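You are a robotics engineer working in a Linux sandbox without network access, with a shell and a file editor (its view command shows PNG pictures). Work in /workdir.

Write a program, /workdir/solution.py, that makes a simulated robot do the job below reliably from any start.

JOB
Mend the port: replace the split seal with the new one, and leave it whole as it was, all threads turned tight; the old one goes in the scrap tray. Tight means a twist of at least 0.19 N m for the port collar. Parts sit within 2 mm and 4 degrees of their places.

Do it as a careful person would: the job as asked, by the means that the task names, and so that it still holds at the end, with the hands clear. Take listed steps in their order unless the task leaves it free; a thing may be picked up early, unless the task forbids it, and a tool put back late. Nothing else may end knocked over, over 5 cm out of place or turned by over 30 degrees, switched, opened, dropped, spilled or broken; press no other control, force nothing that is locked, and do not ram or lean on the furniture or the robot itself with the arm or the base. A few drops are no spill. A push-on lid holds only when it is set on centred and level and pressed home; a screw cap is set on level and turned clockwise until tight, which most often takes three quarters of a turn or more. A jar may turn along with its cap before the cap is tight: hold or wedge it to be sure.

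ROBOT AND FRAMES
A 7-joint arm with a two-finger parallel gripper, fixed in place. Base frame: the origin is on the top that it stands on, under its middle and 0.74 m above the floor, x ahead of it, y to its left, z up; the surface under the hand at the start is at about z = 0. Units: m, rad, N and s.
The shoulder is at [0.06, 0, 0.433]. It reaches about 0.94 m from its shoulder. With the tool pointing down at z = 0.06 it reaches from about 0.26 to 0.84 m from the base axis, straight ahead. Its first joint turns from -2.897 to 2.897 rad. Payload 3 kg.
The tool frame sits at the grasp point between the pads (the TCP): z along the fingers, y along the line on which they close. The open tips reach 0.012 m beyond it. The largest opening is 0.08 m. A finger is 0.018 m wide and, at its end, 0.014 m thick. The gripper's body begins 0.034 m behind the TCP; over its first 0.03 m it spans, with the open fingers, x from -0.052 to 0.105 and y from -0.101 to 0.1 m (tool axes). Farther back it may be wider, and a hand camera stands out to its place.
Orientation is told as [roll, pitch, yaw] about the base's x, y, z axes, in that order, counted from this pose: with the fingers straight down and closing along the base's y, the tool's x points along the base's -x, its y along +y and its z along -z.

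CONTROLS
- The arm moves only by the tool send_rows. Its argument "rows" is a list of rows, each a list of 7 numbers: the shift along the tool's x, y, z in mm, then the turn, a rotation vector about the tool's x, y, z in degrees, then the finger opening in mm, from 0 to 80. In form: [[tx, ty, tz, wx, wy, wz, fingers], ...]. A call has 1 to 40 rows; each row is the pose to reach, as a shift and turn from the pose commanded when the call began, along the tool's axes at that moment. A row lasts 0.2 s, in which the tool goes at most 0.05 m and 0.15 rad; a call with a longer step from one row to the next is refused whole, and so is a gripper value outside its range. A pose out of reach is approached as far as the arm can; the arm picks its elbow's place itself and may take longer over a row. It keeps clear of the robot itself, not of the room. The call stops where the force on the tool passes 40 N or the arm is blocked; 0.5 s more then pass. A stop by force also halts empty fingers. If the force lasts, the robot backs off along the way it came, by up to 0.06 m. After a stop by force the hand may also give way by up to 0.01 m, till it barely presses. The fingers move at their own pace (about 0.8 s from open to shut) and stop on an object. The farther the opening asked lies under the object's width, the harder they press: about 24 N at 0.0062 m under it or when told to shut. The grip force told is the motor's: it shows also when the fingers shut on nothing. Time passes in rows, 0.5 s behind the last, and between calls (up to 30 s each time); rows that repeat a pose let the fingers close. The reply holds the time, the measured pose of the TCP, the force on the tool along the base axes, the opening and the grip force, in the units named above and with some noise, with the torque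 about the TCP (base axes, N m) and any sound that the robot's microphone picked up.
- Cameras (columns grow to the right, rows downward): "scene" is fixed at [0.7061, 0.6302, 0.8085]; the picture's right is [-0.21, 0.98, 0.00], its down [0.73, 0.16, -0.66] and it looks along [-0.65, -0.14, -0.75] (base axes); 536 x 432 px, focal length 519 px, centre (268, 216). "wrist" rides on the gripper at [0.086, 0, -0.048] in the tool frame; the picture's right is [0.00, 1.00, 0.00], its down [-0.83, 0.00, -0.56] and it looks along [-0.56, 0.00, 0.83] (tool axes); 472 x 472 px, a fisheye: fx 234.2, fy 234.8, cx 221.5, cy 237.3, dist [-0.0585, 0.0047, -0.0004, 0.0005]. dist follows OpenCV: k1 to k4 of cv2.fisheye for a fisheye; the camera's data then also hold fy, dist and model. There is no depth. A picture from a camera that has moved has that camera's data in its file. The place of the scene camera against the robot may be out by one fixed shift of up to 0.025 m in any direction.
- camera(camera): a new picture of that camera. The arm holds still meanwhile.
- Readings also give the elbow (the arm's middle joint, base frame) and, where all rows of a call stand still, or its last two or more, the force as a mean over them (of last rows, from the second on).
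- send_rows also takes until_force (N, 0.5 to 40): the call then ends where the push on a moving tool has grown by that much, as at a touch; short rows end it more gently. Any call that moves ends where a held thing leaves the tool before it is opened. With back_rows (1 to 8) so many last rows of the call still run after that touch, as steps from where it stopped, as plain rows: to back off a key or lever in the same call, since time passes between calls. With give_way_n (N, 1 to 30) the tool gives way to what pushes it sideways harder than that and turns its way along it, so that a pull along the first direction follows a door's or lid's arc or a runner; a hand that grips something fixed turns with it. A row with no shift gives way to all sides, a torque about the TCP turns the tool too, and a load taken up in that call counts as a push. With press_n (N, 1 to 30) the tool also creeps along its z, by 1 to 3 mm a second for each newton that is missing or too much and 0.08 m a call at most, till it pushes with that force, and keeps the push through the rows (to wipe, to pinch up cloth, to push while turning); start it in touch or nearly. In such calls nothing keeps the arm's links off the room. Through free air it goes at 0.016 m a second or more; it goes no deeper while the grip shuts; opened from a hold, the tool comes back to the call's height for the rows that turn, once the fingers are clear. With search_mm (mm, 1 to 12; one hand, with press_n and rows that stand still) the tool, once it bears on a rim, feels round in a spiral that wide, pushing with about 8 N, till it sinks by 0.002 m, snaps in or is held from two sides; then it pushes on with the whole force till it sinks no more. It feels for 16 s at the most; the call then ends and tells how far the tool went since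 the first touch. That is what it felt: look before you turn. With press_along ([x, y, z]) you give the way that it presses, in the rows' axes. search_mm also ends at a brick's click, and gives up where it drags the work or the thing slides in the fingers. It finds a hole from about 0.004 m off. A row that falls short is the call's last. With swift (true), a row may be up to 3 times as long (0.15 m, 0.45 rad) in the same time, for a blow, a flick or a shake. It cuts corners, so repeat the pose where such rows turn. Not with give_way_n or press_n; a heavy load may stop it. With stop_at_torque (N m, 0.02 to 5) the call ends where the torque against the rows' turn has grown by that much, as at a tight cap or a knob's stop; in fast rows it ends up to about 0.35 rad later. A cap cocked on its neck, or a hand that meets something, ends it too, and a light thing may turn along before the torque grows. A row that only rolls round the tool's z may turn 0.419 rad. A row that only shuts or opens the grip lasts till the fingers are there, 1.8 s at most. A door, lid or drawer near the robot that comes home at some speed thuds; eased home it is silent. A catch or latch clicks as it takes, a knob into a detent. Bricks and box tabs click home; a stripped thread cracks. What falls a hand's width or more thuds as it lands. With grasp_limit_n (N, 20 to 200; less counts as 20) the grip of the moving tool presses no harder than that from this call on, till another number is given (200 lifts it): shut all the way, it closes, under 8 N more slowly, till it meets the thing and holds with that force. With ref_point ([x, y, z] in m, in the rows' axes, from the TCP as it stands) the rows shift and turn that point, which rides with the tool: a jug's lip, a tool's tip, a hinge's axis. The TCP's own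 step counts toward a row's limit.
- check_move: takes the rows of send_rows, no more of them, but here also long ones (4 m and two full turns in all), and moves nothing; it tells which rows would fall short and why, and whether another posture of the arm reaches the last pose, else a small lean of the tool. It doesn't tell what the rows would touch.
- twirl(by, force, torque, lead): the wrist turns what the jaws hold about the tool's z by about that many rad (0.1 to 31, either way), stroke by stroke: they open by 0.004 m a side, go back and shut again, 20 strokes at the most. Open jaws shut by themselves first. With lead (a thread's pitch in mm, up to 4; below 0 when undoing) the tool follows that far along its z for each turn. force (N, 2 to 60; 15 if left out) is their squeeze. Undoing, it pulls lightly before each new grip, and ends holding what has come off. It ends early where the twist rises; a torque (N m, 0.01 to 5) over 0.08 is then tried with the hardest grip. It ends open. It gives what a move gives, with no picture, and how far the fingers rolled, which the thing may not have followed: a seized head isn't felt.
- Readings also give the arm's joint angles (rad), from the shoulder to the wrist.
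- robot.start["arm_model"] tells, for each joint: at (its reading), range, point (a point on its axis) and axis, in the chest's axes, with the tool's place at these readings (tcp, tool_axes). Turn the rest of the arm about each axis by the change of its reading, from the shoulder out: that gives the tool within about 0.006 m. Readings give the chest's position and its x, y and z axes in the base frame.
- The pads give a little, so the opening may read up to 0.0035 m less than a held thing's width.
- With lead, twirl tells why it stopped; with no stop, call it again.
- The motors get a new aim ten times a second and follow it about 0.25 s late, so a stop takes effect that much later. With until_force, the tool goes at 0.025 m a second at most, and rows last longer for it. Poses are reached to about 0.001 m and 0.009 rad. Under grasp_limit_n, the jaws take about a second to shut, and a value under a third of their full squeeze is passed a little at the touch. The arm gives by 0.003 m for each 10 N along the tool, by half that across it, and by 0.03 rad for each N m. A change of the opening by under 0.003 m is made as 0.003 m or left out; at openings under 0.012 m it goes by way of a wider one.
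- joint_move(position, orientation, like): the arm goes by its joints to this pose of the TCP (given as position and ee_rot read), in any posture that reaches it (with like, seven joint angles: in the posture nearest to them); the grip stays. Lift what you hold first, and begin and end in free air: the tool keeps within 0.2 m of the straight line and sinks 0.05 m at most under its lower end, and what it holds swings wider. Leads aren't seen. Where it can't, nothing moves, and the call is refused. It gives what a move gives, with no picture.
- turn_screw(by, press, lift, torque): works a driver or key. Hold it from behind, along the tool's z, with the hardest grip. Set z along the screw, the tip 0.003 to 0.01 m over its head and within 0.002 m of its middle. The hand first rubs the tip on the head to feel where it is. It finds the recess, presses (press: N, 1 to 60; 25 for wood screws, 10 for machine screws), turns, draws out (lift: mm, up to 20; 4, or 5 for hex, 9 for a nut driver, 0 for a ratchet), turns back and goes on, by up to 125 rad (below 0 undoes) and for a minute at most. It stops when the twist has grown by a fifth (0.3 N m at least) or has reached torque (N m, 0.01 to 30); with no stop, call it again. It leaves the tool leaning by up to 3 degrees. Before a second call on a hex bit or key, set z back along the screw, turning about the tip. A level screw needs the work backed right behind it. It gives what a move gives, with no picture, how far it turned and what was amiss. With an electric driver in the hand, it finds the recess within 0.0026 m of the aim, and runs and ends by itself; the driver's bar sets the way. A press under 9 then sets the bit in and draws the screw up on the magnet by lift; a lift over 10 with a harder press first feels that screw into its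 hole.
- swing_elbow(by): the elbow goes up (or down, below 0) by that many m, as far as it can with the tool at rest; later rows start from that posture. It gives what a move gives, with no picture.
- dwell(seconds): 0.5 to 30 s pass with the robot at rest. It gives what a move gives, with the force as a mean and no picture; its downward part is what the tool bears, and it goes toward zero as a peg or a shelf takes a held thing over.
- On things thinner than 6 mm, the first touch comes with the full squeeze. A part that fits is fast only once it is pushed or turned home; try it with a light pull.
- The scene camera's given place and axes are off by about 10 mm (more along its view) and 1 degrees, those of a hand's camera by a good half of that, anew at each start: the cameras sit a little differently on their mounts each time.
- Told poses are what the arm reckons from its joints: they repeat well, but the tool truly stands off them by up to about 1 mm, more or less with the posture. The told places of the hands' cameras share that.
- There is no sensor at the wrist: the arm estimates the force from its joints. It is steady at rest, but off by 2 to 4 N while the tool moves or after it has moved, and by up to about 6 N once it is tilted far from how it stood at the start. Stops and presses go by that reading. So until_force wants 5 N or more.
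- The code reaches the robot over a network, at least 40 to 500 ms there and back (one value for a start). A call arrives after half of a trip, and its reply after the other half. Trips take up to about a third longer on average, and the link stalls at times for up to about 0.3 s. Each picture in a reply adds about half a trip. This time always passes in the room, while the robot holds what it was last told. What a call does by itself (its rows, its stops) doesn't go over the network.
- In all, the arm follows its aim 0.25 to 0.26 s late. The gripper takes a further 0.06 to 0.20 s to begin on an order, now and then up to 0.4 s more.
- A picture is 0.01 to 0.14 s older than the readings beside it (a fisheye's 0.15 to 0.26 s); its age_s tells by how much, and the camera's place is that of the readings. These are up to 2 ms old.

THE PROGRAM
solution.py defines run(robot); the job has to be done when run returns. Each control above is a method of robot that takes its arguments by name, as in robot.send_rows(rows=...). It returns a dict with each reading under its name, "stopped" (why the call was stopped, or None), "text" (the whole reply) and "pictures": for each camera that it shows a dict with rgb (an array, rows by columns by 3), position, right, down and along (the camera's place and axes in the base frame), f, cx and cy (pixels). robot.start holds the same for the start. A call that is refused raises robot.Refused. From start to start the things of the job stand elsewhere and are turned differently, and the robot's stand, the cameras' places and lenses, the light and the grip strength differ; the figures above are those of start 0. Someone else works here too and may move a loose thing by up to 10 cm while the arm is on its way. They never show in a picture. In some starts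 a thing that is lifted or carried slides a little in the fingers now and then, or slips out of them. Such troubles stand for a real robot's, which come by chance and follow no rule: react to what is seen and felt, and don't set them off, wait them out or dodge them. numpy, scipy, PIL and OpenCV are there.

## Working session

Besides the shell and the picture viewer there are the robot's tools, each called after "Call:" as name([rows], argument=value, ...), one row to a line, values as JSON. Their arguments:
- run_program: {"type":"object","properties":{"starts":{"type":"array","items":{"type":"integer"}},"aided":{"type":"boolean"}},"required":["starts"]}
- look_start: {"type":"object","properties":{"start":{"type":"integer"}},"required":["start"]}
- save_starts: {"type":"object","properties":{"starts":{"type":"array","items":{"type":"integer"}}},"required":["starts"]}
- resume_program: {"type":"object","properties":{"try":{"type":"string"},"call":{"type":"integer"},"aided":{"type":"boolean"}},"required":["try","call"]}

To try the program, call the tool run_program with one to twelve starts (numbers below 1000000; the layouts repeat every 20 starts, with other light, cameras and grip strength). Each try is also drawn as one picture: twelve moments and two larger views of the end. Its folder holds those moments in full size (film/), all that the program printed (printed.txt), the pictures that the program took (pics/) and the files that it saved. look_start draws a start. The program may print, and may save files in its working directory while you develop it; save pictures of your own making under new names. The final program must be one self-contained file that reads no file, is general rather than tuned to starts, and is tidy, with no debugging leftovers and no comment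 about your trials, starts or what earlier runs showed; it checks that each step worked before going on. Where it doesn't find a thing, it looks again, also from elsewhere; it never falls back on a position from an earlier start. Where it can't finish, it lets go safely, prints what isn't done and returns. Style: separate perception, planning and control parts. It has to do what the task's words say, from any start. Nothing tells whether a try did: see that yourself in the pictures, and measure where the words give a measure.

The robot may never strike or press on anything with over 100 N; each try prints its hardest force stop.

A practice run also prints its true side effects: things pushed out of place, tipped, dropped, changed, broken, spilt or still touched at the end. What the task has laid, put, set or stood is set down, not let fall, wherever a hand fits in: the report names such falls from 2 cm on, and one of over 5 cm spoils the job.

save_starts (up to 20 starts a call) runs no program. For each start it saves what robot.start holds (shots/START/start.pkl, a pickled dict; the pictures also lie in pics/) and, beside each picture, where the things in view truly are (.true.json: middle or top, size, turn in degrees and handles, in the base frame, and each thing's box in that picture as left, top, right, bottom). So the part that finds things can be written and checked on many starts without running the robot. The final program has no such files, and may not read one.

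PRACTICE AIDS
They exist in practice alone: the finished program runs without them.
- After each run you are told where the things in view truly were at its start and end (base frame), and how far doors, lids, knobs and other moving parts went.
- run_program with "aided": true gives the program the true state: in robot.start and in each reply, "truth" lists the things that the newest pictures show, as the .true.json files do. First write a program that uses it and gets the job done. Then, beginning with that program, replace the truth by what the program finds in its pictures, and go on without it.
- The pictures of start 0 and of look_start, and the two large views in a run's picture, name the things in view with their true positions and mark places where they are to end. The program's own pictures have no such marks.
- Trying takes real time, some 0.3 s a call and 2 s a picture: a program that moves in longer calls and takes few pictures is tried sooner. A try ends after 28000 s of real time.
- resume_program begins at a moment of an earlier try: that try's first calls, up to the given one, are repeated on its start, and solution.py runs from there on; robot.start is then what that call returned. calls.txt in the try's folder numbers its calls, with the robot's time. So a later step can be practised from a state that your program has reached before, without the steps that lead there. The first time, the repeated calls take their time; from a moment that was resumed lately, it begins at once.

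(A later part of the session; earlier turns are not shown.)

```bash
cd /workdir; wc -l src/*.py; cat src/a_head.py src/b_perception.py
```

```text
  157 src/a_head.py
  315 src/b_perception.py
  342 src/c_planning.py
  133 src/d_control.py
  478 src/e_job.py
 1425 total
"""Replace the split seal in the port of a dive housing.

The port is a stack of round parts on the housing's neck: seal, window,
pressure ring and the collar that is screwed over them.  The program takes the
stack apart, lays the split seal in the scrap tray, builds the stack up again
on the new seal and turns the collar tight.

Perception fits the outlines of the parts to pictures of the wrist camera,
planning picks grasps, set-down places and ways that keep the hand clear,
control drives the arm, and the job ties them together and checks each step.
Lengths are in metres and in the base frame, angles in radians.
"""
from collections import namedtuple
from contextlib import contextmanager
from functools import cached_property

import cv2
import numpy as np
from scipy.optimize import least_squares
from scipy.spatial.transform import Rotation

# =============================================================================
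# The things of the job
# =============================================================================

# A part is a short tube with a hole of radius `bore` and edges rounded by `fillet`.
# `foot` is a boss under the tube, `seat` the height of its middle in the finished
# port, and `depth` how far the tips reach down its side.  Soft parts are taken by
# their wall.
Part = namedtuple("Part", "name colour radius bore height fillet foot seat depth soft")
COLLAR = Part("port collar", "dark", 0.0253, 0.0165, 0.035, 0.0, 0.0, 0.0755, 0.020, False)
RING = Part("pressure ring", "pale", 0.020, 0.016, 0.008, 0.0008, 0.0, 0.085, 0.0067, False)
WINDOW = Part("port window", "dark", 0.020, 0.0155, 0.009, 0.001, 0.003, 0.0765, 0.0075, False)
SPLIT_SEAL = Part("split seal", "brown", 0.020, 0.016, 0.008, 0.0005, 0.0, 0.068, 0.005, True)
NEW_SEAL = SPLIT_SEAL._replace(name="new seal", colour="orange", fillet=0.0013)
NECK = Part("bare neck", "pale", 0.0207, 0.0158, 0.006, 0.0, 0.0, 0.061, 0.0, False)

BOARD_HALF, BOARD_TOP = (0.285, 0.125), 0.008
HOUSING_HALF, HOUSING_TOP = (0.048, 0.035), 0.058
NEST_HALF, NEST_TOP = (0.056, 0.043), 0.015
TRAY_HALF, TRAY_FLOOR, TRAY_RIM = 0.045, 0.012, 0.030
THREAD_PITCH = 0.0015

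SHOULDER = np.array([0.06, 0.0, 0.433])
WIDEST = 0.08                               # opening of the fingers
TIP = 0.0123                                # the tips reach this far beyond the TCP
CAMERA = np.array([0.086, 0.0, -0.048])     # the wrist camera in the tool frame

# =============================================================================
# Geometry
# =============================================================================

UP = np.array([0.0, 0.0, 1.0])
HAND_DOWN = np.diag([-1.0, 1.0, -1.0])

Pose = namedtuple("Pose", "position axes")      # of the tool; the axes are columns
Spot = namedtuple("Spot", "centre axis")        # of a part


def norm(vectors):
    return np.linalg.norm(vectors, axis=-1)


def dot(a, b):
    return (a * b).sum(-1)


def unit(vectors):
    return vectors / (norm(vectors)[..., None] + 1e-12)


def wrap(angle):
    return (angle + np.pi) % (2 * np.pi) - np.pi


def heading(yaw):
    return np.stack([np.cos(yaw), np.sin(yaw), np.zeros_like(yaw)], -1)


def at_height(point, z):
    return np.array([point[0], point[1], z])


def apart(a, b):
    """Level distance between points."""
    return norm((a - b)[..., :2])


def turn(vector):
    return Rotation.from_rotvec(vector).as_matrix()


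def swing(a, b):
    """The shortest rotation vector that takes direction a to direction b."""
    normal = np.cross(a, b)
    return unit(normal) * np.arctan2(norm(normal), a @ b)


def tilt(axis):
    return np.arccos(np.clip(axis[2], -1.0, 1.0))


def upright(position, yaw):
    """The tool pose with the fingers straight down."""
    return Pose(np.asarray(position, float), turn(yaw * UP) @ HAND_DOWN)


def yaw_and_lean(pose):
    """Split an orientation into a turn about the vertical and a lean after it."""
    lean = swing(-UP, pose.axes[:, 2])
    level = turn(-lean) @ pose.axes @ HAND_DOWN
    return np.arctan2(level[1, 0], level[0, 0]), lean


def shifted(pose, shift):
    return Pose(pose.position + shift, pose.axes)


def at_level(pose, z):
    return Pose(at_height(pose.position, z), pose.axes)


def backed(pose, distance):
    return shifted(pose, -distance * pose.axes[:, 2])


def grid(middle, reach, step):
    """A level square of points round `middle`, rows along y and columns along x."""
    ticks = np.arange(-reach, reach + step / 2, step)
    x, y = np.meshgrid(ticks, ticks)
    return middle + np.stack([x, y, np.zeros_like(x)], -1)


def box_points(low, high, step):
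    """Points over the faces of a box."""
    ticks = [np.linspace(a, b, int(np.ceil((b - a) / step)) + 1) for a, b in zip(low, high)]
    points = np.stack(np.meshgrid(*ticks), -1).reshape(-1, 3)
    return points[((points == low) | (points == high)).any(1)]


def hand_pieces(opening):
    """The fingers and the palm, piece by piece, as points in the tool frame."""
    side = opening / 2
    finger = [box_points((-0.009, side, -0.008), (0.009, side + 0.014, TIP), 0.005),
              box_points((-0.010, side + 0.003, -0.034), (0.010, side + 0.026, -0.010), 0.008)]
    palm = [box_points((-0.019, y, -0.065), (0.019, y + 0.034, -0.034), 0.012)
            for y in np.linspace(-0.102, 0.068, 6)]
    return finger + [piece * (1, -1, 1) for piece in finger] + palm


# The rest of the hand: the palm's back, the boxes on either side of it and the wrist.
HAND_BACK = np.vstack([box_points((-0.034, -0.102, -0.105), (0.034, 0.102, -0.065), 0.017),
                       box_points((-0.053, -0.021, -0.100), (-0.020, 0.021, -0.044), 0.011),
                       box_points((0.020, -0.021, -0.100), (0.106, 0.021, -0.047), 0.011),
                       box_points((-0.060, -0.060, -0.260), (0.060, 0.060, -0.105), 0.030)])


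# =============================================================================
# Perception
# =============================================================================

# Colour classes by log brightness, log red/green and log blue/green, each
# counted from the grey of the board.
COLOURS = {
    "teal": lambda light, red, blue: red < -0.75,
    "greenish": lambda light, red, blue: (red < -0.45) & (blue < 0.15),
    "red": lambda light, red, blue: (red > 0.5) & (blue > -0.3 * red),
    "orange": lambda light, red, blue: (red > 0.33) & (blue < -0.4 * red),
    "brown": lambda light, red, blue: (abs(red - 0.22) < 0.15) & (blue < -0.04) & (light < 0.0),
    "dark": lambda light, red, blue: (light < -0.55) & (abs(red + 0.06) < 0.15) & (blue > -0.06),
    "pale": lambda light, red, blue: (light > -0.55) & (abs(red + 0.03) < 0.1) & (abs(blue) < 0.07),
}
NEUTRAL = np.array([4.9, -0.03, 0.0])

Fit = namedtuple("Fit", "spot edge colour")     # with the shares of outline and colour that match
Marks = namedtuple("Marks", "points pixels normals")   # the normals' lengths are weights


class View:
    """A picture and the means to look up points of the room in it.

    Pixels are complex numbers, column + 1j * row.  `mount` is the shift and
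    the turn, in camera axes, from the camera's told place to its true one.
    """

    def __init__(self, picture, mount=np.zeros(6), grey=NEUTRAL, tool=None, opening=0.0):
        self.picture, self.mount, self.grey = picture, mount, grey
        self.tool, self.opening = tool, opening
        self.told_axes = np.array([picture["right"], picture["down"], picture["along"]]).T
        self.rgb = cv2.GaussianBlur(picture["rgb"].astype(np.float32), (0, 0), 0.7)

    @property
    def eye(self):
        return self.picture["position"] + self.told_axes @ self.mount[:3]

    def project(self, points):
        lens = self.picture
        seen = (points - self.eye) @ (self.told_axes @ turn(self.mount[3:]))
        side = np.hypot(seen[..., 0], seen[..., 1]) + 1e-12
        if "dist" in lens:
            angle = np.minimum(np.arctan2(side, seen[..., 2]), 1.8)
            scale = angle * np.polyval([*lens["dist"][::-1], 1.0], angle ** 2) / side
        else:
            scale = 1.0 / np.maximum(seen[..., 2], 1e-3)
        return (lens["cx"] + lens["f"] * scale * seen[..., 0]
                + 1j * (lens["cy"] + lens.get("fy", lens["f"]) * scale * seen[..., 1]))

    @staticmethod
    def lookup(image, pixels):
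        rows = np.clip(np.rint(pixels.imag), 0, image.shape[0] - 1).astype(int)
        columns = np.clip(np.rint(pixels.real), 0, image.shape[1] - 1).astype(int)
        return image[rows, columns]

    @cached_property
    def clear(self):
        """Where the picture shows the room, rather than its border or the hand."""
        mask = np.zeros(self.rgb.shape[:2], np.uint8)
        mask[2:-2, 2:-2] = 1
        if self.tool is not None:
            rows, columns = np.indices(mask.shape)
            mask[np.hypot(columns - self.picture["cx"], rows - self.picture["cy"]) > self.picture["f"]] = 0
            for points in hand_pieces(self.opening):
                pixels = self.project(self.tool.position + points @ self.tool.axes.T)
                corners = np.stack([pixels.real, pixels.imag], -1).astype(np.int32)
                cv2.fillConvexPoly(mask, cv2.convexHull(corners), 0)
        return mask > 0

    @cached_property
    def tones(self):
        red, green, blue = np.moveaxis(np.log(self.rgb + 8.0), -1, 0)
        return np.stack([(red + green + blue) / 3, red - green, blue - green], -1)

    def shows(self, colour, points):
        """Whether the picture has this colour at each point."""
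        pixels = self.project(points)
        tones = self.lookup(self.tones, pixels) - self.grey
        return COLOURS[colour](*np.moveaxis(tones, -1, 0)) & self.lookup(self.clear, pixels)

    @cached_property
    def edges(self):
        """Edge maps from blurred to sharp: up to 1 long, at twice the gradient's angle."""
        level = np.sqrt(self.rgb + 8.0)
        gradient = cv2.Sobel(level, -1, 1, 0) + 1j * cv2.Sobel(level, -1, 0, 1)
        power = (abs(gradient) ** 2).sum(-1)
        floor = 5.0 * np.median(power[self.clear])
        field = (gradient ** 2).sum(-1) / (cv2.dilate(power, np.ones((3, 3))) + floor) * self.clear

        def blurred(sigma):
            return (cv2.GaussianBlur(field.real, (0, 0), sigma)
                    + 1j * cv2.GaussianBlur(field.imag, (0, 0), sigma)) * max(sigma, 1.0)
        return {"coarse": blurred(2.4), "medium": blurred(1.2), "fine": field}


def rim(part, centres, axes, eye, count):
    """Axes turned toward the eye, directions round the rim, and the eye's distance from the axis."""
    sight = eye - centres
    axes = axes * np.where(dot(sight, axes) < 0, -1.0, 1.0)[:, None]
    across = unit(np.cross(axes, sight + 1e-7))
    toward = np.cross(across, axes)
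    offset = dot(sight, toward)
    graze = np.arccos(part.radius / np.maximum(offset, part.radius))
    angles = np.tile((np.arange(count) + 0.5) * 2 * np.pi / count, (len(centres), 1))
    angles = np.column_stack([angles, graze, -graze])[..., None]
    return axes[:, None], np.cos(angles) * toward[:, None] + np.sin(angles) * across[:, None], offset


def outline(part, centres, axes, eye, count):
    """Points on the outline of a part in many spots, and the short step along it at each."""
    axes, radial, offset = rim(part, centres, axes, eye, count)
    radial, grazing = radial[:, :count], radial[:, count:]
    centres = centres[:, None]
    face = centres + axes * part.height / 2
    around = np.cross(axes, radial) * 2 * np.pi / count

    sight = eye - face - part.radius * radial
    outward = unit(dot(sight, axes)[..., None] * radial - dot(sight, radial)[..., None] * axes)
    end = np.sign(dot(outward, axes))[..., None] * axes
    outer = centres + end * part.height / 2 + part.radius * radial + part.fillet * (outward - radial - end)
    inner = face + part.bore * radial
    sides = [centres + part.radius * grazing + axes * part.height * share for share in (-0.33, 0.0, 0.33)]
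    side_step = np.repeat(axes * part.height / 3 * (offset > 1.5 * part.radius)[:, None, None], 6, 1)
    return (np.concatenate([outer, inner, *sides], 1),
            np.concatenate([part.radius * around, 0.6 * part.bore * around, side_step], 1))


def edge_match(view, part, centres, axes, sharpness, count=24):
    """For each spot, the share of the outline that lies on edges of the picture."""
    points, steps = outline(part, centres, axes, view.eye, count)
    pixels = view.project(points)
    along = view.project(points + 0.01 * steps) - pixels
    length = abs(along) + 1e-12
    agreement = -(view.lookup(view.edges[sharpness], pixels) * (along / length).conj() ** 2).real
    seen = (length * view.lookup(view.clear, pixels)).sum(1)
    return (length * agreement).sum(1) / np.maximum(seen, 0.6 * length.sum(1))


def colour_match(view, part, centres, axes, count=16):
    """For each spot, the share of the part's near face that has its colour."""
    axes, radial, _ = rim(part, centres, axes, view.eye, count)
    points = centres[:, None] + axes * (part.height / 2 - 0.001) + radial[:, :count] * (part.radius - 0.002)
    seen = view.lookup(view.clear, view.project(points)).sum(1)
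    return view.shows(part.colour, points).sum(1) / np.maximum(seen, 0.6 * count)


def merit(views, part, centres, axes, sharpness, count=24):
    edge = np.mean([edge_match(view, part, centres, axes, sharpness, count) for view in views], 0)
    colour = np.mean([colour_match(view, part, centres, axes) for view in views], 0)
    return edge * (0.3 + 0.7 * colour) + (0.0 if part.colour == "pale" else 0.2) * colour


def mark_edges(view, part, spot, reach):
    """Pair points of the part's outline with the strongest edge within `reach` pixels of each."""
    points, steps = (array[0] for array in outline(part, spot.centre[None], spot.axis[None], view.eye, 72))
    pixels = view.project(points)
    along = view.project(points + 0.01 * steps) - pixels
    normals = 1j * along / (abs(along) + 1e-12)
    offsets = np.arange(-reach - 0.75, reach + 0.8, 0.25)
    probes = pixels[:, None] + offsets * normals[:, None]
    profile = cv2.remap(view.rgb, probes.real.astype(np.float32), probes.imag.astype(np.float32), cv2.INTER_LINEAR)
    strength, offsets = norm(profile[:, 6:] - profile[:, :-6]), offsets[3:-3]
    best, peak = strength.argmax(1), strength.max(1)
    weight = np.maximum(strength - 0.8 * peak[:, None], 0) * (abs(offsets - offsets[best, None]) < 1.3) + 1e-9
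    found = pixels + normals * dot(weight, offsets) / weight.sum(1)
    good = (peak > 4) & (best > 0) & (best < len(offsets) - 1) & (abs(along) > 0) & view.lookup(view.clear, found)
    trust = np.where(norm(np.cross(points - spot.centre, spot.axis)) > part.bore + 0.001, 1.0, 0.3)
    return Marks(points[good], found[good], (trust * normals)[good])


def misses(view, marks, points):
    return ((view.project(points) - marks.pixels) * marks.normals.conj()).real


def refine(views, part, spot, may_tilt=0.1):
    """Settle a part's spot on the edges that the views show."""
    for reach in (3.0, 2.0, 2.0):
        marks = [mark_edges(view, part, spot, reach) for view in views]

        def residuals(change):
            rotation = turn(change[3:] * may_tilt)
            return np.concatenate([change] + [
                misses(view, mark, spot.centre + 0.003 * change[:3] + (mark.points - spot.centre) @ rotation.T)
                for view, mark in zip(views, marks)])
        change = least_squares(residuals, np.zeros(6), loss="cauchy", f_scale=0.6, max_nfev=25).x
        spot = Spot(spot.centre + 0.003 * change[:3], turn(change[3:] * may_tilt) @ spot.axis)
    return judge(views, part, spot)


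def judge(views, part, spot):
    centres, axes = spot.centre[None], spot.axis[None]
    return Fit(spot, min(edge_match(view, part, centres, axes, "fine", 72)[0] for view in views),
               np.mean([colour_match(view, part, centres, axes, 48)[0] for view in views]))


def fit_part(views, part, guess, spread, most_tilt):
    """The best fit of a part within `spread` (per base axis) and `most_tilt` of a guessed spot."""
    random = np.random.default_rng(0)
    count = 5000 if most_tilt > 0.7 else 1500
    centres = guess.centre + random.uniform(-1, 1, (count, 3)) * spread
    leans = most_tilt * random.uniform(0, 1, (count, 1)) ** 1.5 * unit(random.normal(size=(count, 3)))
    axes = Rotation.from_rotvec(leans).apply(guess.axis)
    for sharpness, keep, shift in (("coarse", 60, 0.002), ("coarse", 40, 0.0015), ("medium", 25, 0.001),
                                   ("medium", 10, 0.0005), ("fine", 1, 0.0)):
        best = np.argsort(-merit(views, part, centres, axes, sharpness))[:keep]
        parents = np.tile(best, 900 // keep)
        noise = random.normal(size=(2, len(parents), 3)) * (np.arange(len(parents)) >= keep)[:, None]
        centres = centres[parents] + shift * noise[0]
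        axes = unit(axes[parents] + shift * min(50.0, 200 * most_tilt) * noise[1])
    axis = axes[0] if axes[0] @ guess.axis > 0 else -axes[0]
    return refine(views, part, Spot(centres[0], axis), min(0.1, most_tilt))


def likely_places(view, part, centres, count):
    """The few of many trial places that look most like the part lying level, best first."""
    centres = centres[view.lookup(view.clear, view.project(centres))]
    scores = np.concatenate([np.zeros(0)] + [merit([view], part, chunk, np.tile(UP, (len(chunk), 1)), "coarse", 16)
                             for chunk in np.array_split(centres, len(centres) // 4000 + 1) if len(chunk)])
    places = []
    while len(places) < count and scores.max(initial=0.0) > 0.12:
        places.append(centres[scores.argmax()])
        scores[apart(centres, places[-1]) < 0.02] = 0.0
    return places


def calibrate(views, guess):
    """Find the camera's true mount from views of the collar on the port.

    Returns the mount, the port's place and the median miss in pixels.
    """
    mount = np.zeros(6)
    spots = [fit_part([view], COLLAR, Spot(guess, UP), 0.018, 0.0).spot for view in views]
    for reach in (2.0, 3.0, 2.0, 2.0):
        marks = [mark_edges(view, COLLAR, spot, reach) for view, spot in zip(views, spots)]

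        def residuals(unknown):
            centre = guess + 0.005 * at_height(unknown[6:], 0.0)
            for view in views:
                view.mount = unknown[:6] * np.repeat([0.005, 0.01], 3)
            return np.concatenate([0.5 * unknown[:6]] + [misses(view, mark, mark.points - spot.centre + centre)
                                                         for view, mark, spot in zip(views, marks, spots)])
        rough = least_squares(residuals, np.zeros(8), loss="soft_l1").x
        unknown = least_squares(residuals, rough, loss="cauchy", f_scale=0.6).x
        miss = np.median(abs(residuals(unknown)))
        mount, guess = views[0].mount, guess + 0.005 * at_height(unknown[6:], 0.0)
        spots = [Spot(guess, UP)] * len(views)
    return mount, guess, miss


Patch = namedtuple("Patch", "centre yaw length width")


def colour_patches(view, colour, middle, reach, least_area):
    """Rectangles round the patches of a colour on the level plane through `middle`."""
    step = reach / 250
    points = grid(middle, reach, step)
    mask = cv2.morphologyEx(view.shows(colour, points).astype(np.uint8), cv2.MORPH_CLOSE, np.ones((5, 5)))
    patches = []
    for contour in cv2.findContours(mask, cv2.RETR_EXTERNAL, cv2.CHAIN_APPROX_SIMPLE)[0]:
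        if cv2.contourArea(cv2.convexHull(contour)) * step ** 2 > least_area:
            centre, (a, b), angle = cv2.minAreaRect(contour)
            patches.append(Patch(points[0, 0] + step * at_height(centre, 0.0),
                                 np.radians(angle + 90 * (b > a)), step * max(a, b), step * min(a, b)))
    return patches


def housing_patches(view, middle, reach):
    """Teal patches of about the housing's size, those with most bare board round them first."""
    def board_round(patch):
        ring = at_height(patch.centre, BOARD_TOP) + 0.1 * heading(np.linspace(0, 2 * np.pi, 60))
        return view.shows("pale", ring).mean() + view.shows("teal", grid(patch.centre, 0.04, 0.004)).mean()
    patches = colour_patches(view, "teal", at_height(middle, HOUSING_TOP), reach, 0.003)
    return sorted((patch for patch in patches if patch.length < 0.2), key=board_round, reverse=True)


def board_grey(view, port):
    ring = at_height(port, BOARD_TOP) + 0.1 * heading(np.linspace(0, 2 * np.pi, 200))
    return np.median(view.lookup(view.tones, view.project(ring)), 0)


def leaflet_side(view, port, yaw):
    """The direction from the port to the leaflet, told by its greenish prints, or None."""
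    points = grid(at_height(port, 0.06), 0.35, 0.005)
    across = heading(yaw + np.pi / 2)
    prints = (points[view.shows("greenish", points)] - port) @ across
    counts = [(side * prints > 0.12).sum() for side in (1, -1)]
    return across * (1 if counts[0] > counts[1] else -1) if max(counts) > 30 else None


def tray_patch(view, middle, reach):
    patches = colour_patches(view, "red", at_height(middle, TRAY_RIM), reach, 0.005)
    patches = [patch for patch in patches if patch.width > 0.07 and patch.length < 0.13]
    return min(patches, key=lambda patch: apart(patch.centre, middle), default=None)


def bare_board(view, places, radius):
    """For each place, whether the view shows nothing but the board round it."""
    disc = grid(np.zeros(3), radius, 0.005).reshape(-1, 3)
    return view.shows("pale", places[:, None] + disc[norm(disc) <= radius]).mean(1) > 0.97


def came_along(before, after, colour, middle, reach):
    """Whether the coloured thing at `middle` moved with the hand between two views."""
    points = grid(middle, reach, reach / 60)
    was = before.shows(colour, points)
    moved = points + after.tool.position - before.tool.position
    both = before.lookup(before.clear, before.project(points)) & after.lookup(after.clear, after.project(points))
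    return ((was ^ after.shows(colour, moved)) & both).sum() < ((was ^ after.shows(colour, points)) & both).sum()


def matches(fit):
    return fit.edge > 0.33 and fit.colour > 0.45
```

```bash
cd /workdir; cat src/c_planning.py src/d_control.py
```

```text
# =============================================================================
# Planning
# =============================================================================

REACH = (0.235, 0.77)       # level distance of the flange from the shoulder
FLANGE = 0.207              # the wrist joints lie this far behind the TCP
WRIST_OFFSET = 0.088        # and this far from the flange toward the shoulder
FOLDED = 0.225              # least distance from the shoulder to the wrist joints
WRIST_MIDDLE = 0.785        # yaw, counted from the arm's bearing, in the middle of the wrist's range
WRIST_PLAY = 2.55           # how far the hand may turn from there
YAWS = np.linspace(0, 2 * np.pi, 24, endpoint=False)
LEVEL = np.radians(7)       # a part that seems tilted by less lies level
MOST_LEAN = np.radians(42)
HIGHEST = 0.33              # of the TCP: there may be shelves over the bench

Solid = namedtuple("Solid", "centre axes half round")   # a box, or a cylinder along its z
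Grasp = namedtuple("Grasp", "pose opening")
Hold = namedtuple("Hold", "part spot opening")          # the spot is in the tool frame


def block(middle, yaw, half, bottom, top):
    return Solid(at_height(middle, (bottom + top) / 2), turn(yaw * UP), np.array([*half, (top - bottom) / 2]), False)


def cylinder(spot, radius, height):
    return Solid(spot.centre, turn(swing(UP, spot.axis)), np.array([radius, height / 2]), True)


def distance(solid, points):
    local = abs((points - solid.centre) @ solid.axes)
    if solid.round:
        local = np.stack([norm(local[..., :2]), local[..., 2]], -1)
    excess = local - solid.half
    return norm(np.maximum(excess, 0)) + np.minimum(excess.max(-1), 0)


def clearance(solids, points):
    return np.min([distance(solid, points) for solid in solids], 0)


class Bench:
    """What is known of the things on the bench."""

    def __init__(self):
        self.port = None        # the port's axis, at z = 0
        self.yaw = 0.0          # of the long sides of housing and board
        self.leaflet = None     # the direction in which it stands
        self.tray = None
        self.spots = {}         # where each part that is not in the hand was last
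        self.snags = []         # poses of the hand that did not work out

    def seat(self, part):
        return Spot(at_height(self.port, part.seat), UP)

    def floors(self):
        """The solids whose tops things can lie on."""
        solids = [block(SHOULDER, 0.0, (1.2, 1.2), -0.1, 0.0)]
        if self.port is not None:
            solids += [block(self.port, self.yaw, BOARD_HALF, -0.1, BOARD_TOP),
                       block(self.port, self.yaw, HOUSING_HALF, 0.0, HOUSING_TOP)]
        if self.tray is not None:
            solids.append(block(self.tray.centre, self.tray.yaw, (TRAY_HALF, TRAY_HALF), 0.0, TRAY_FLOOR))
        return solids

    def obstacles(self, without=None):
        solids = [block((-0.02, 0.037), 0.0, (0.18, 0.185), 0.0, 0.102),     # the robot's stand
                  cylinder(Spot(at_height(SHOULDER, 0.25), UP), 0.11, 0.5)]
        solids += [cylinder(spot, part.radius, part.height) for part, spot in self.spots.items() if part != without]
        if self.port is not None:
            solids += [block(self.port, self.yaw, NEST_HALF, 0.0, NEST_TOP),
                       block(self.port, self.yaw, HOUSING_HALF, 0.0, HOUSING_TOP),
                       cylinder(self.seat(NECK), NECK.radius, NECK.height)]
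        if self.tray is not None:
            solids += [block(self.tray.centre + (TRAY_HALF - 0.002) * heading(side), side, (0.003, TRAY_HALF),
                             0.0, TRAY_RIM) for side in self.tray.yaw + np.arange(4) * np.pi / 2]
        if self.leaflet is not None:
            axes = turn(0.33 * np.cross(UP, self.leaflet)) @ turn(np.arctan2(*self.leaflet[1::-1]) * UP)
            half = np.array([0.03, 0.3, 0.15])
            solids.append(Solid(self.port + 0.148 * self.leaflet + axes @ (half * (1, 0, 1)), axes, half, False))
        return solids

    def floor(self, points):
        """The height of what lies under each point."""
        heights = np.zeros(points.shape[:-1])
        for solid in self.floors():
            under = (abs((points - solid.centre) @ solid.axes)[..., :2] < solid.half[:2]).all(-1)
            heights = np.where(under, np.maximum(heights, solid.centre[2] + solid.half[2]), heights)
        return heights

    def resting(self, part, points):
        """The middle of the part lying level at each point."""
        heights = self.floor(points) + part.foot + part.height / 2
        heights = np.where(apart(points, self.port) < 0.02, part.seat, heights)
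        return np.concatenate([points[..., :2], heights[..., None]], -1)

    def on_port(self, part, spot):
        """Whether the part is on its seat, or only needs pressing or screwing down."""
        return apart(spot.centre, self.port) < 0.003 and abs(spot.centre[2] - part.seat) < 0.007 \
            and tilt(spot.axis) < 1.5 * LEVEL

    def in_tray(self, spot):
        return self.tray is not None and spot.centre[2] < TRAY_RIM and \
            abs((spot.centre - self.tray.centre) @ turn(self.tray.yaw * UP))[:2].max() < TRAY_HALF - 0.015

    def lies_flat(self, part, spot):
        return tilt(spot.axis) < LEVEL and abs(spot.centre[2] - self.resting(part, spot.centre)[2]) < 0.003

    def lies_aside(self, part, spot):
        return self.lies_flat(part, spot) and not self.in_tray(spot) \
            and self.floor(spot.centre) < HOUSING_TOP


def bearing(position):
    return np.arctan2(position[1] - SHOULDER[1], position[0] - SHOULDER[0])


def unwound(yaw, position):
    """The value of a yaw that lies within the wrist's range at this position."""
    middle = bearing(position) + WRIST_MIDDLE
    return middle + wrap(yaw - middle)


def between(start, goal, shares):
    """Poses on the way from start to goal: round the shoulder, and turning the way that the wrist allows."""
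    def coordinates(pose):
        yaw, lean = yaw_and_lean(pose)
        return np.array([apart(pose.position, SHOULDER), bearing(pose.position), pose.position[2],
                         unwound(yaw, pose.position), *lean])
    first, last = coordinates(start), coordinates(goal)
    return [Pose(at_height(SHOULDER + radius * heading(angle), z), turn(lean) @ turn(yaw * UP) @ HAND_DOWN)
            for radius, angle, z, yaw, *lean in first + np.outer(shares, last - first)]


def turning(start, goal):
    """The angle that the hand turns through between two poses."""
    (yaw0, lean0), (yaw1, lean1) = yaw_and_lean(start), yaw_and_lean(goal)
    return np.hypot(unwound(yaw1, goal.position) - unwound(yaw0, start.position), norm(lean1 - lean0))


def crowding(pose):
    """How much nearer to the shoulder a pose is than the arm folds with its elbow up."""
    flange = backed(pose, FLANGE).position
    nearest = WRIST_OFFSET + np.sqrt(max(FOLDED ** 2 - (flange[2] - SHOULDER[2]) ** 2, 0.0))
    return max(nearest, REACH[0]) - apart(flange, SHOULDER)


def reachable(pose):
    yaw, lean = yaw_and_lean(pose)
    flange = backed(pose, FLANGE).position
    return (crowding(pose) < 0 and apart(flange, SHOULDER) < REACH[1] and norm(lean) <= MOST_LEAN
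            and abs(wrap(yaw - bearing(flange) - WRIST_MIDDLE)) < WRIST_PLAY)


def outward(position):
    return heading(bearing(position))


def steps(start, goal, pace, spin=0.14):
    """The way between two poses in even steps, bent outward where it comes too near the shoulder."""
    count = max(norm(goal.position - start.position) / pace, turning(start, goal) / spin, 1)
    while True:
        way = [shifted(pose, max(crowding(pose), 0.0) * outward(pose.position))
               for pose in between(start, goal, np.linspace(0, 1, int(np.ceil(count)) + 1))]
        longest = norm(np.diff([pose.position for pose in way], axis=0)).max()
        if longest < 1.05 * pace:
            return way[1:]
        count = np.ceil(count) * longest / pace


def carried(pose, spot):
    """A spot given in the tool frame, in the base frame."""
    return Spot(pose.position + pose.axes @ spot.centre, pose.axes @ spot.axis)


def part_points(part, spot):
    radial = heading(YAWS) @ turn(swing(UP, spot.axis)).T * part.radius
    return np.vstack([spot.centre + radial + spot.axis * (part.height / 2 + part.foot) * end for end in (-1, 1)])


def in_sight(solids, pose, part, spot):
    """The share of the part that the wrist camera sees past the solids."""
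    eye = pose.position + pose.axes @ CAMERA
    targets = part_points(part, spot)[len(YAWS)::2]
    lines = targets + np.linspace(0.06, 0.7, 12)[:, None, None] * (eye - targets)
    return (clearance(solids, lines).min(0) > 0).mean()


def choose(bench, now, options, opening, without=None, way=None):
    """The best of (pose, cost) options for the hand, or None if none is free.

    Room round the hand counts for a pose; turning from `now`, a tightly
    folded arm and earlier snags count against it.
    With `way`, the hand also has to be free that far back along its fingers.
    """
    obstacles, floors = bench.obstacles(without), bench.floors()
    pieces = hand_pieces(opening)
    fingers, body = np.vstack(pieces[:4]), np.vstack(pieces[4:] + [HAND_BACK])
    if way is not None:
        fingers = np.vstack([fingers - share * way * UP for share in (0.0, 0.33, 0.66, 1.0)])
    best, best_cost = None, np.inf
    for pose, cost in options:
        cost += 0.1 * turning(now, pose)
        if cost >= best_cost or not reachable(pose):
            continue
        cost += max(0.0, 1 + crowding(pose) / 0.03)
        cost += sum(2.0 for snag in bench.snags if apart(snag.position, pose.position) < 0.02
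                    and abs(snag.position[2] - pose.position[2]) < 0.04 and turning(snag, pose) < 0.6)
        tips = pose.position + fingers @ pose.axes.T
        finger_room = clearance(obstacles, tips).min()
        body_room = clearance(obstacles + floors, pose.position + body @ pose.axes.T).min()
        if finger_room > 0.0005 and body_room > 0.003 and clearance(floors, tips).min() > 0:
            cost += max(0.0, 1 - finger_room / 0.006) + max(0.0, 1 - body_room / 0.02)
            if cost < best_cost:
                best, best_cost = pose, cost
    return best


def overhead_pose(bench, now, target, height, opening):
    """A pose with the wrist camera straight over the target, as low from `height` on as is free."""
    for z in np.arange(height, HIGHEST, 0.03):
        poses = [upright(at_height(target, z) + CAMERA[0] * heading(yaw), yaw) for yaw in YAWS]
        pose = choose(bench, now, [(pose, 0.0) for pose in poses], opening)
        if pose is not None:
            return pose
    return None


def aslant_pose(bench, now, part, spot, opening):
    """A pose with the fingers over the part and the wrist camera's sight of it free."""
    obstacles = bench.obstacles(part)
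    for z in part_points(part, spot)[:, 2].max() + np.arange(0.04, 0.25, 0.025):
        options = []
        for aside in (0.0, 0.025, 0.05):
            for yaw in YAWS:
                pose = upright(at_height(spot.centre + aside * outward(spot.centre), z), yaw)
                sight = in_sight(obstacles, pose, part, spot)
                if sight > 0.7 and 0.07 < apart(pose.position + pose.axes @ CAMERA, spot.centre) < 0.105:
                    options.append((pose, 3 * (1 - sight) + 20 * aside))
        pose = choose(bench, now, options, opening)
        if pose is not None:
            return pose
    return None


def grip_offset(part):
    """How far the TCP stands from the part's axis, along the tool's y."""
    return part.radius - 0.0033 if part.soft else 0.0


def plan_grasp(bench, now, part, spot):
    """A free grasp: across a hard part or on the wall of a soft one, square to it where possible."""
    frame = turn(swing(UP, spot.axis))
    floors = bench.floors()
    for opening in (0.016, 0.013) if part.soft else 2 * part.radius + np.array([0.015, 0.007]):
        tips = np.vstack(hand_pieces(opening)[:4])
        options = []
        for closing in heading(YAWS) @ frame.T:
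            steepest = unit(-UP + closing * closing[2])
            for share in (0.0,) if tilt(spot.axis) < LEVEL else (0.0, 0.5, 1.0):
                approach = turn(share * swing(-spot.axis, steepest)) @ -spot.axis
                skew = np.arccos(np.clip(-approach @ spot.axis, -1, 1))
                past_middle = (part.depth - part.height / 2) * np.cos(skew) + 0.004 * np.sin(skew)
                pose = Pose(spot.centre + grip_offset(part) * closing + (past_middle - TIP) * approach,
                            np.column_stack([np.cross(closing, approach), closing, approach]))
                short = max(0.0, 0.001 - clearance(floors, pose.position + tips @ pose.axes.T).min())
                if short < 0.003 and not (part.soft and skew > 0.7):
                    options.append((backed(pose, short * 1.2), 1.5 * skew + 0.5 * tilt(-approach) + 300 * short))
        pose = choose(bench, now, options, opening, part, way=0.03)
        if pose is not None:
            return Grasp(pose, opening)
    return None


def hold_of(part, spot, pose, opening):
    """Where a part comes to lie in the hand when the fingers shut on it."""
    centre, axis = (spot.centre - pose.position) @ pose.axes, spot.axis @ pose.axes
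    return Hold(part, Spot(centre * (1, 0, 1) - (0, grip_offset(part), 0), unit(axis * (1, 0, 1))), opening)


def laying_poses(hold, point):
    """(pose, cost) options that bring the held part down on a point of a floor, level if they can."""
    part, options = hold.part, []
    righting = swing(HAND_DOWN @ hold.spot.axis, UP)
    for share in (1.0,) if norm(righting) < LEVEL else (1.0, 0.75, 0.5, 0.25, 0.0):
        for yaw in YAWS:
            axes = turn(yaw * UP) @ turn(share * righting) @ HAND_DOWN
            spot = carried(Pose(np.zeros(3), axes), hold.spot)
            lowest = part_points(part, spot)[:, 2].min()
            options.append((Pose(point - at_height(spot.centre, lowest), axes), 3 * tilt(spot.axis)))
    return options


def plan_set_aside(bench, now, hold, view):
    """A pose that sets the held part on bare board, near the port yet well clear of everything."""
    part = hold.part
    places = grid(at_height(bench.port, BOARD_TOP), 0.25, 0.0125).reshape(-1, 3)
    inside = np.array(BOARD_HALF) - part.radius - abs((places - bench.port) @ turn(bench.yaw * UP))[:, :2]
    room = clearance(bench.obstacles(), places + 0.005 * UP) - part.radius
    cost = (apart(places, bench.port) + 2 * np.maximum(0.04 - room, 0)
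            + 2 * np.maximum(0.03 - inside.min(1), 0) + 0.05 * ~bare_board(view, places, part.radius + 0.005))
    usable = (inside.min(1) > 0.008) & (room > 0.015)
    for place in places[usable][np.argsort(cost[usable])][:40]:
        pose = choose(bench, now, laying_poses(hold, place), hold.opening, way=0.03)
        if pose is not None:
            return pose
    return None


def plan_scrap(bench, now, hold):
    """A pose that lays the held part in the tray, in its middle if that can be reached."""
    middle = at_height(bench.tray.centre, TRAY_FLOOR)
    options = laying_poses(hold, middle)
    for offset in 0.012 * heading(YAWS[::3]):
        options += [(pose, cost + 0.5) for pose, cost in laying_poses(hold, middle + offset)]
    return choose(bench, now, options, hold.opening, way=0.03)


def plan_route(bench, start, goal, opening, hold):
    """Three legs: to a height that keeps the hand and its load clear, across, and on to the goal."""
    points = np.vstack(hand_pieces(opening) + [HAND_BACK] + ([part_points(hold.part, hold.spot)] if hold else []))
    solids = bench.obstacles() + bench.floors()
    height = np.clip(0.14, *sorted((start.position[2], goal.position[2])))
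    while True:
        first, last = at_level(start, height), at_level(goal, height)
        swept = np.vstack([pose.position + points @ pose.axes.T for pose in [first] + steps(first, last, 0.015)])
        lack = 0.010 - clearance(solids, swept).min()
        if lack <= 0 or height >= HIGHEST:
            return [(start, first), (first, last), (last, goal)]
        height = min(height + max(lack, 0.004), HIGHEST)


def search_stations(bench, middle):
    """(place, height) for views over ever more of the bench, beginning round `middle`."""
    along, across = heading(bench.yaw), heading(bench.yaw + np.pi / 2)
    places = [bench.port + x * along + y * across
              for x in (-0.3, -0.18, -0.06, 0.06, 0.18, 0.3) for y in (-0.22, -0.08, 0.08)]
    if bench.leaflet is not None and bench.leaflet @ across < 0:
        places = [2 * bench.port - place for place in places]
    places.sort(key=lambda place: apart(place, middle))
    return [(middle, 0.2), (bench.port, 0.3)] + [(place, 0.17) for place in places]


# =============================================================================
# Control
# =============================================================================

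class Setback(Exception):
    """A step went wrong in a way that is worth another try."""


class Slipped(Setback):
    """The held part left the fingers."""


class Snagged(Setback):
    """The hand did not get to a pose."""

    def __init__(self, reason, pose):
        super().__init__(reason)
        self.pose = pose


class Unfinished(Exception):
    """The job cannot go on."""


class Arm:
    """Moves the tool to poses in the base frame.

    Rows count from the pose last commanded, which the robot does not tell, so
    `aim` keeps track of it.
    """

    def __init__(self, robot):
        self.robot = robot
        self.reading = robot.start
        self.opening = min(robot.start["finger_gap"], WIDEST)
        self.aim = self.pose

    @property
    def pose(self):
        return Pose(np.array(self.reading["position"], float),
                    Rotation.from_euler("xyz", self.reading["ee_rot"]).as_matrix() @ HAND_DOWN)

    @property
    def gap(self):
        return self.reading["finger_gap"]

    def call(self, control, **arguments):
        """Use one of the robot's controls; returns whether it was stopped."""
        try:
            self.reading = control(**arguments)
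        except self.robot.Refused as refusal:
            raise Setback(f"a move was refused ({refusal})") from refusal
        stopped = self.reading["stopped"]
        if stopped:
            self.aim = self.pose
            if "left the tool" in stopped:
                raise Slipped("the part slipped out of the fingers")
        return bool(stopped)

    def send(self, poses, **options):
        """Run through the poses, in as many calls as it takes; returns whether it was stopped."""
        while poses:
            count = sum(turning(self.aim, pose) < 3.1 for pose in poses[:40])
            batch, poses = poses[:count], poses[count:]
            rows = [[*1000 * (pose.position - self.aim.position) @ self.aim.axes,
                     *Rotation.from_matrix(self.aim.axes.T @ pose.axes).as_rotvec(degrees=True), 1000 * self.opening]
                    for pose in batch]
            if self.call(self.robot.send_rows, rows=np.round(rows, 4).tolist(), **options):
                return True
            self.aim = batch[-1]
        return False

    def move(self, goal, pace, spin=0.14, **options):
        """Go to a pose at `pace` and `spin` a row at most; returns whether it was stopped."""
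        return self.send(steps(self.aim, goal, pace, spin), **options)

    def travel(self, goal, pace=0.04, start=None):
        """Go to a pose through free air.  If the tool does not get there, it goes back the way it came."""
        origin = self.aim
        way = steps(start or origin, goal, pace)
        if norm(way[-1].position - origin.position) < 0.001 and turning(origin, goal) < 0.01:
            return
        stopped = self.send(way)
        off, askew = norm(self.pose.position - way[-1].position), turning(goal, self.pose)
        if stopped or off > 0.005 or askew > 0.05:
            self.aim = self.pose
            self.move(origin, 0.02)
            raise Snagged("the arm was stopped on its way" if stopped else "a pose was out of reach", goal)
        self.aim, = between(way[-1], self.pose, [1.0 if off > 0.0015 or askew > 0.015 else 0.4])

    def feel(self, goal):
        """Go slowly toward a pose until something is touched; returns how far short the tool stays."""
        if self.move(goal, 0.002, until_force=5):
            return max(norm(goal.position - self.pose.position), 1e-6)
        return 0.0

    def press(self, force):
        """From a touch, push on along the fingers very slowly; returns whether the force was met."""
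        return self.move(backed(self.aim, -0.0235), 0.0006, until_force=force)

    def raise_elbow(self):
        """Keep the elbow from wandering out to the side, where furniture may be."""
        for _ in range(2):
            sideways = np.cross(UP, outward(self.aim.position))
            if abs((self.reading["elbow"] - SHOULDER) @ sideways) > 0.05:
                self.call(self.robot.swing_elbow, by=0.3)

    def roll(self, angle, spin, **options):
        """Turn about the vertical as a nut on the port's thread does; returns whether it was stopped."""
        goal = Pose(self.aim.position + angle * THREAD_PITCH / (2 * np.pi) * UP, turn(angle * UP) @ self.aim.axes)
        return self.move(goal, 0.01, spin, **options)

    def open(self, opening):
        if abs(opening - self.opening) > 0.001:
            self.opening = opening
            self.send([self.aim])

    def shut(self, force):
        self.opening = 0.0
        self.send([self.aim] * 2, grasp_limit_n=force)

    def rest(self):
        self.call(self.robot.dwell, seconds=0.5)

    def twist(self):
        """The torque against turning clockwise, as seen from above."""
        return self.reading["moment"][2]

    def picture(self, camera):
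        self.rest()
        return self.robot.camera(camera=camera)["pictures"][camera]
```

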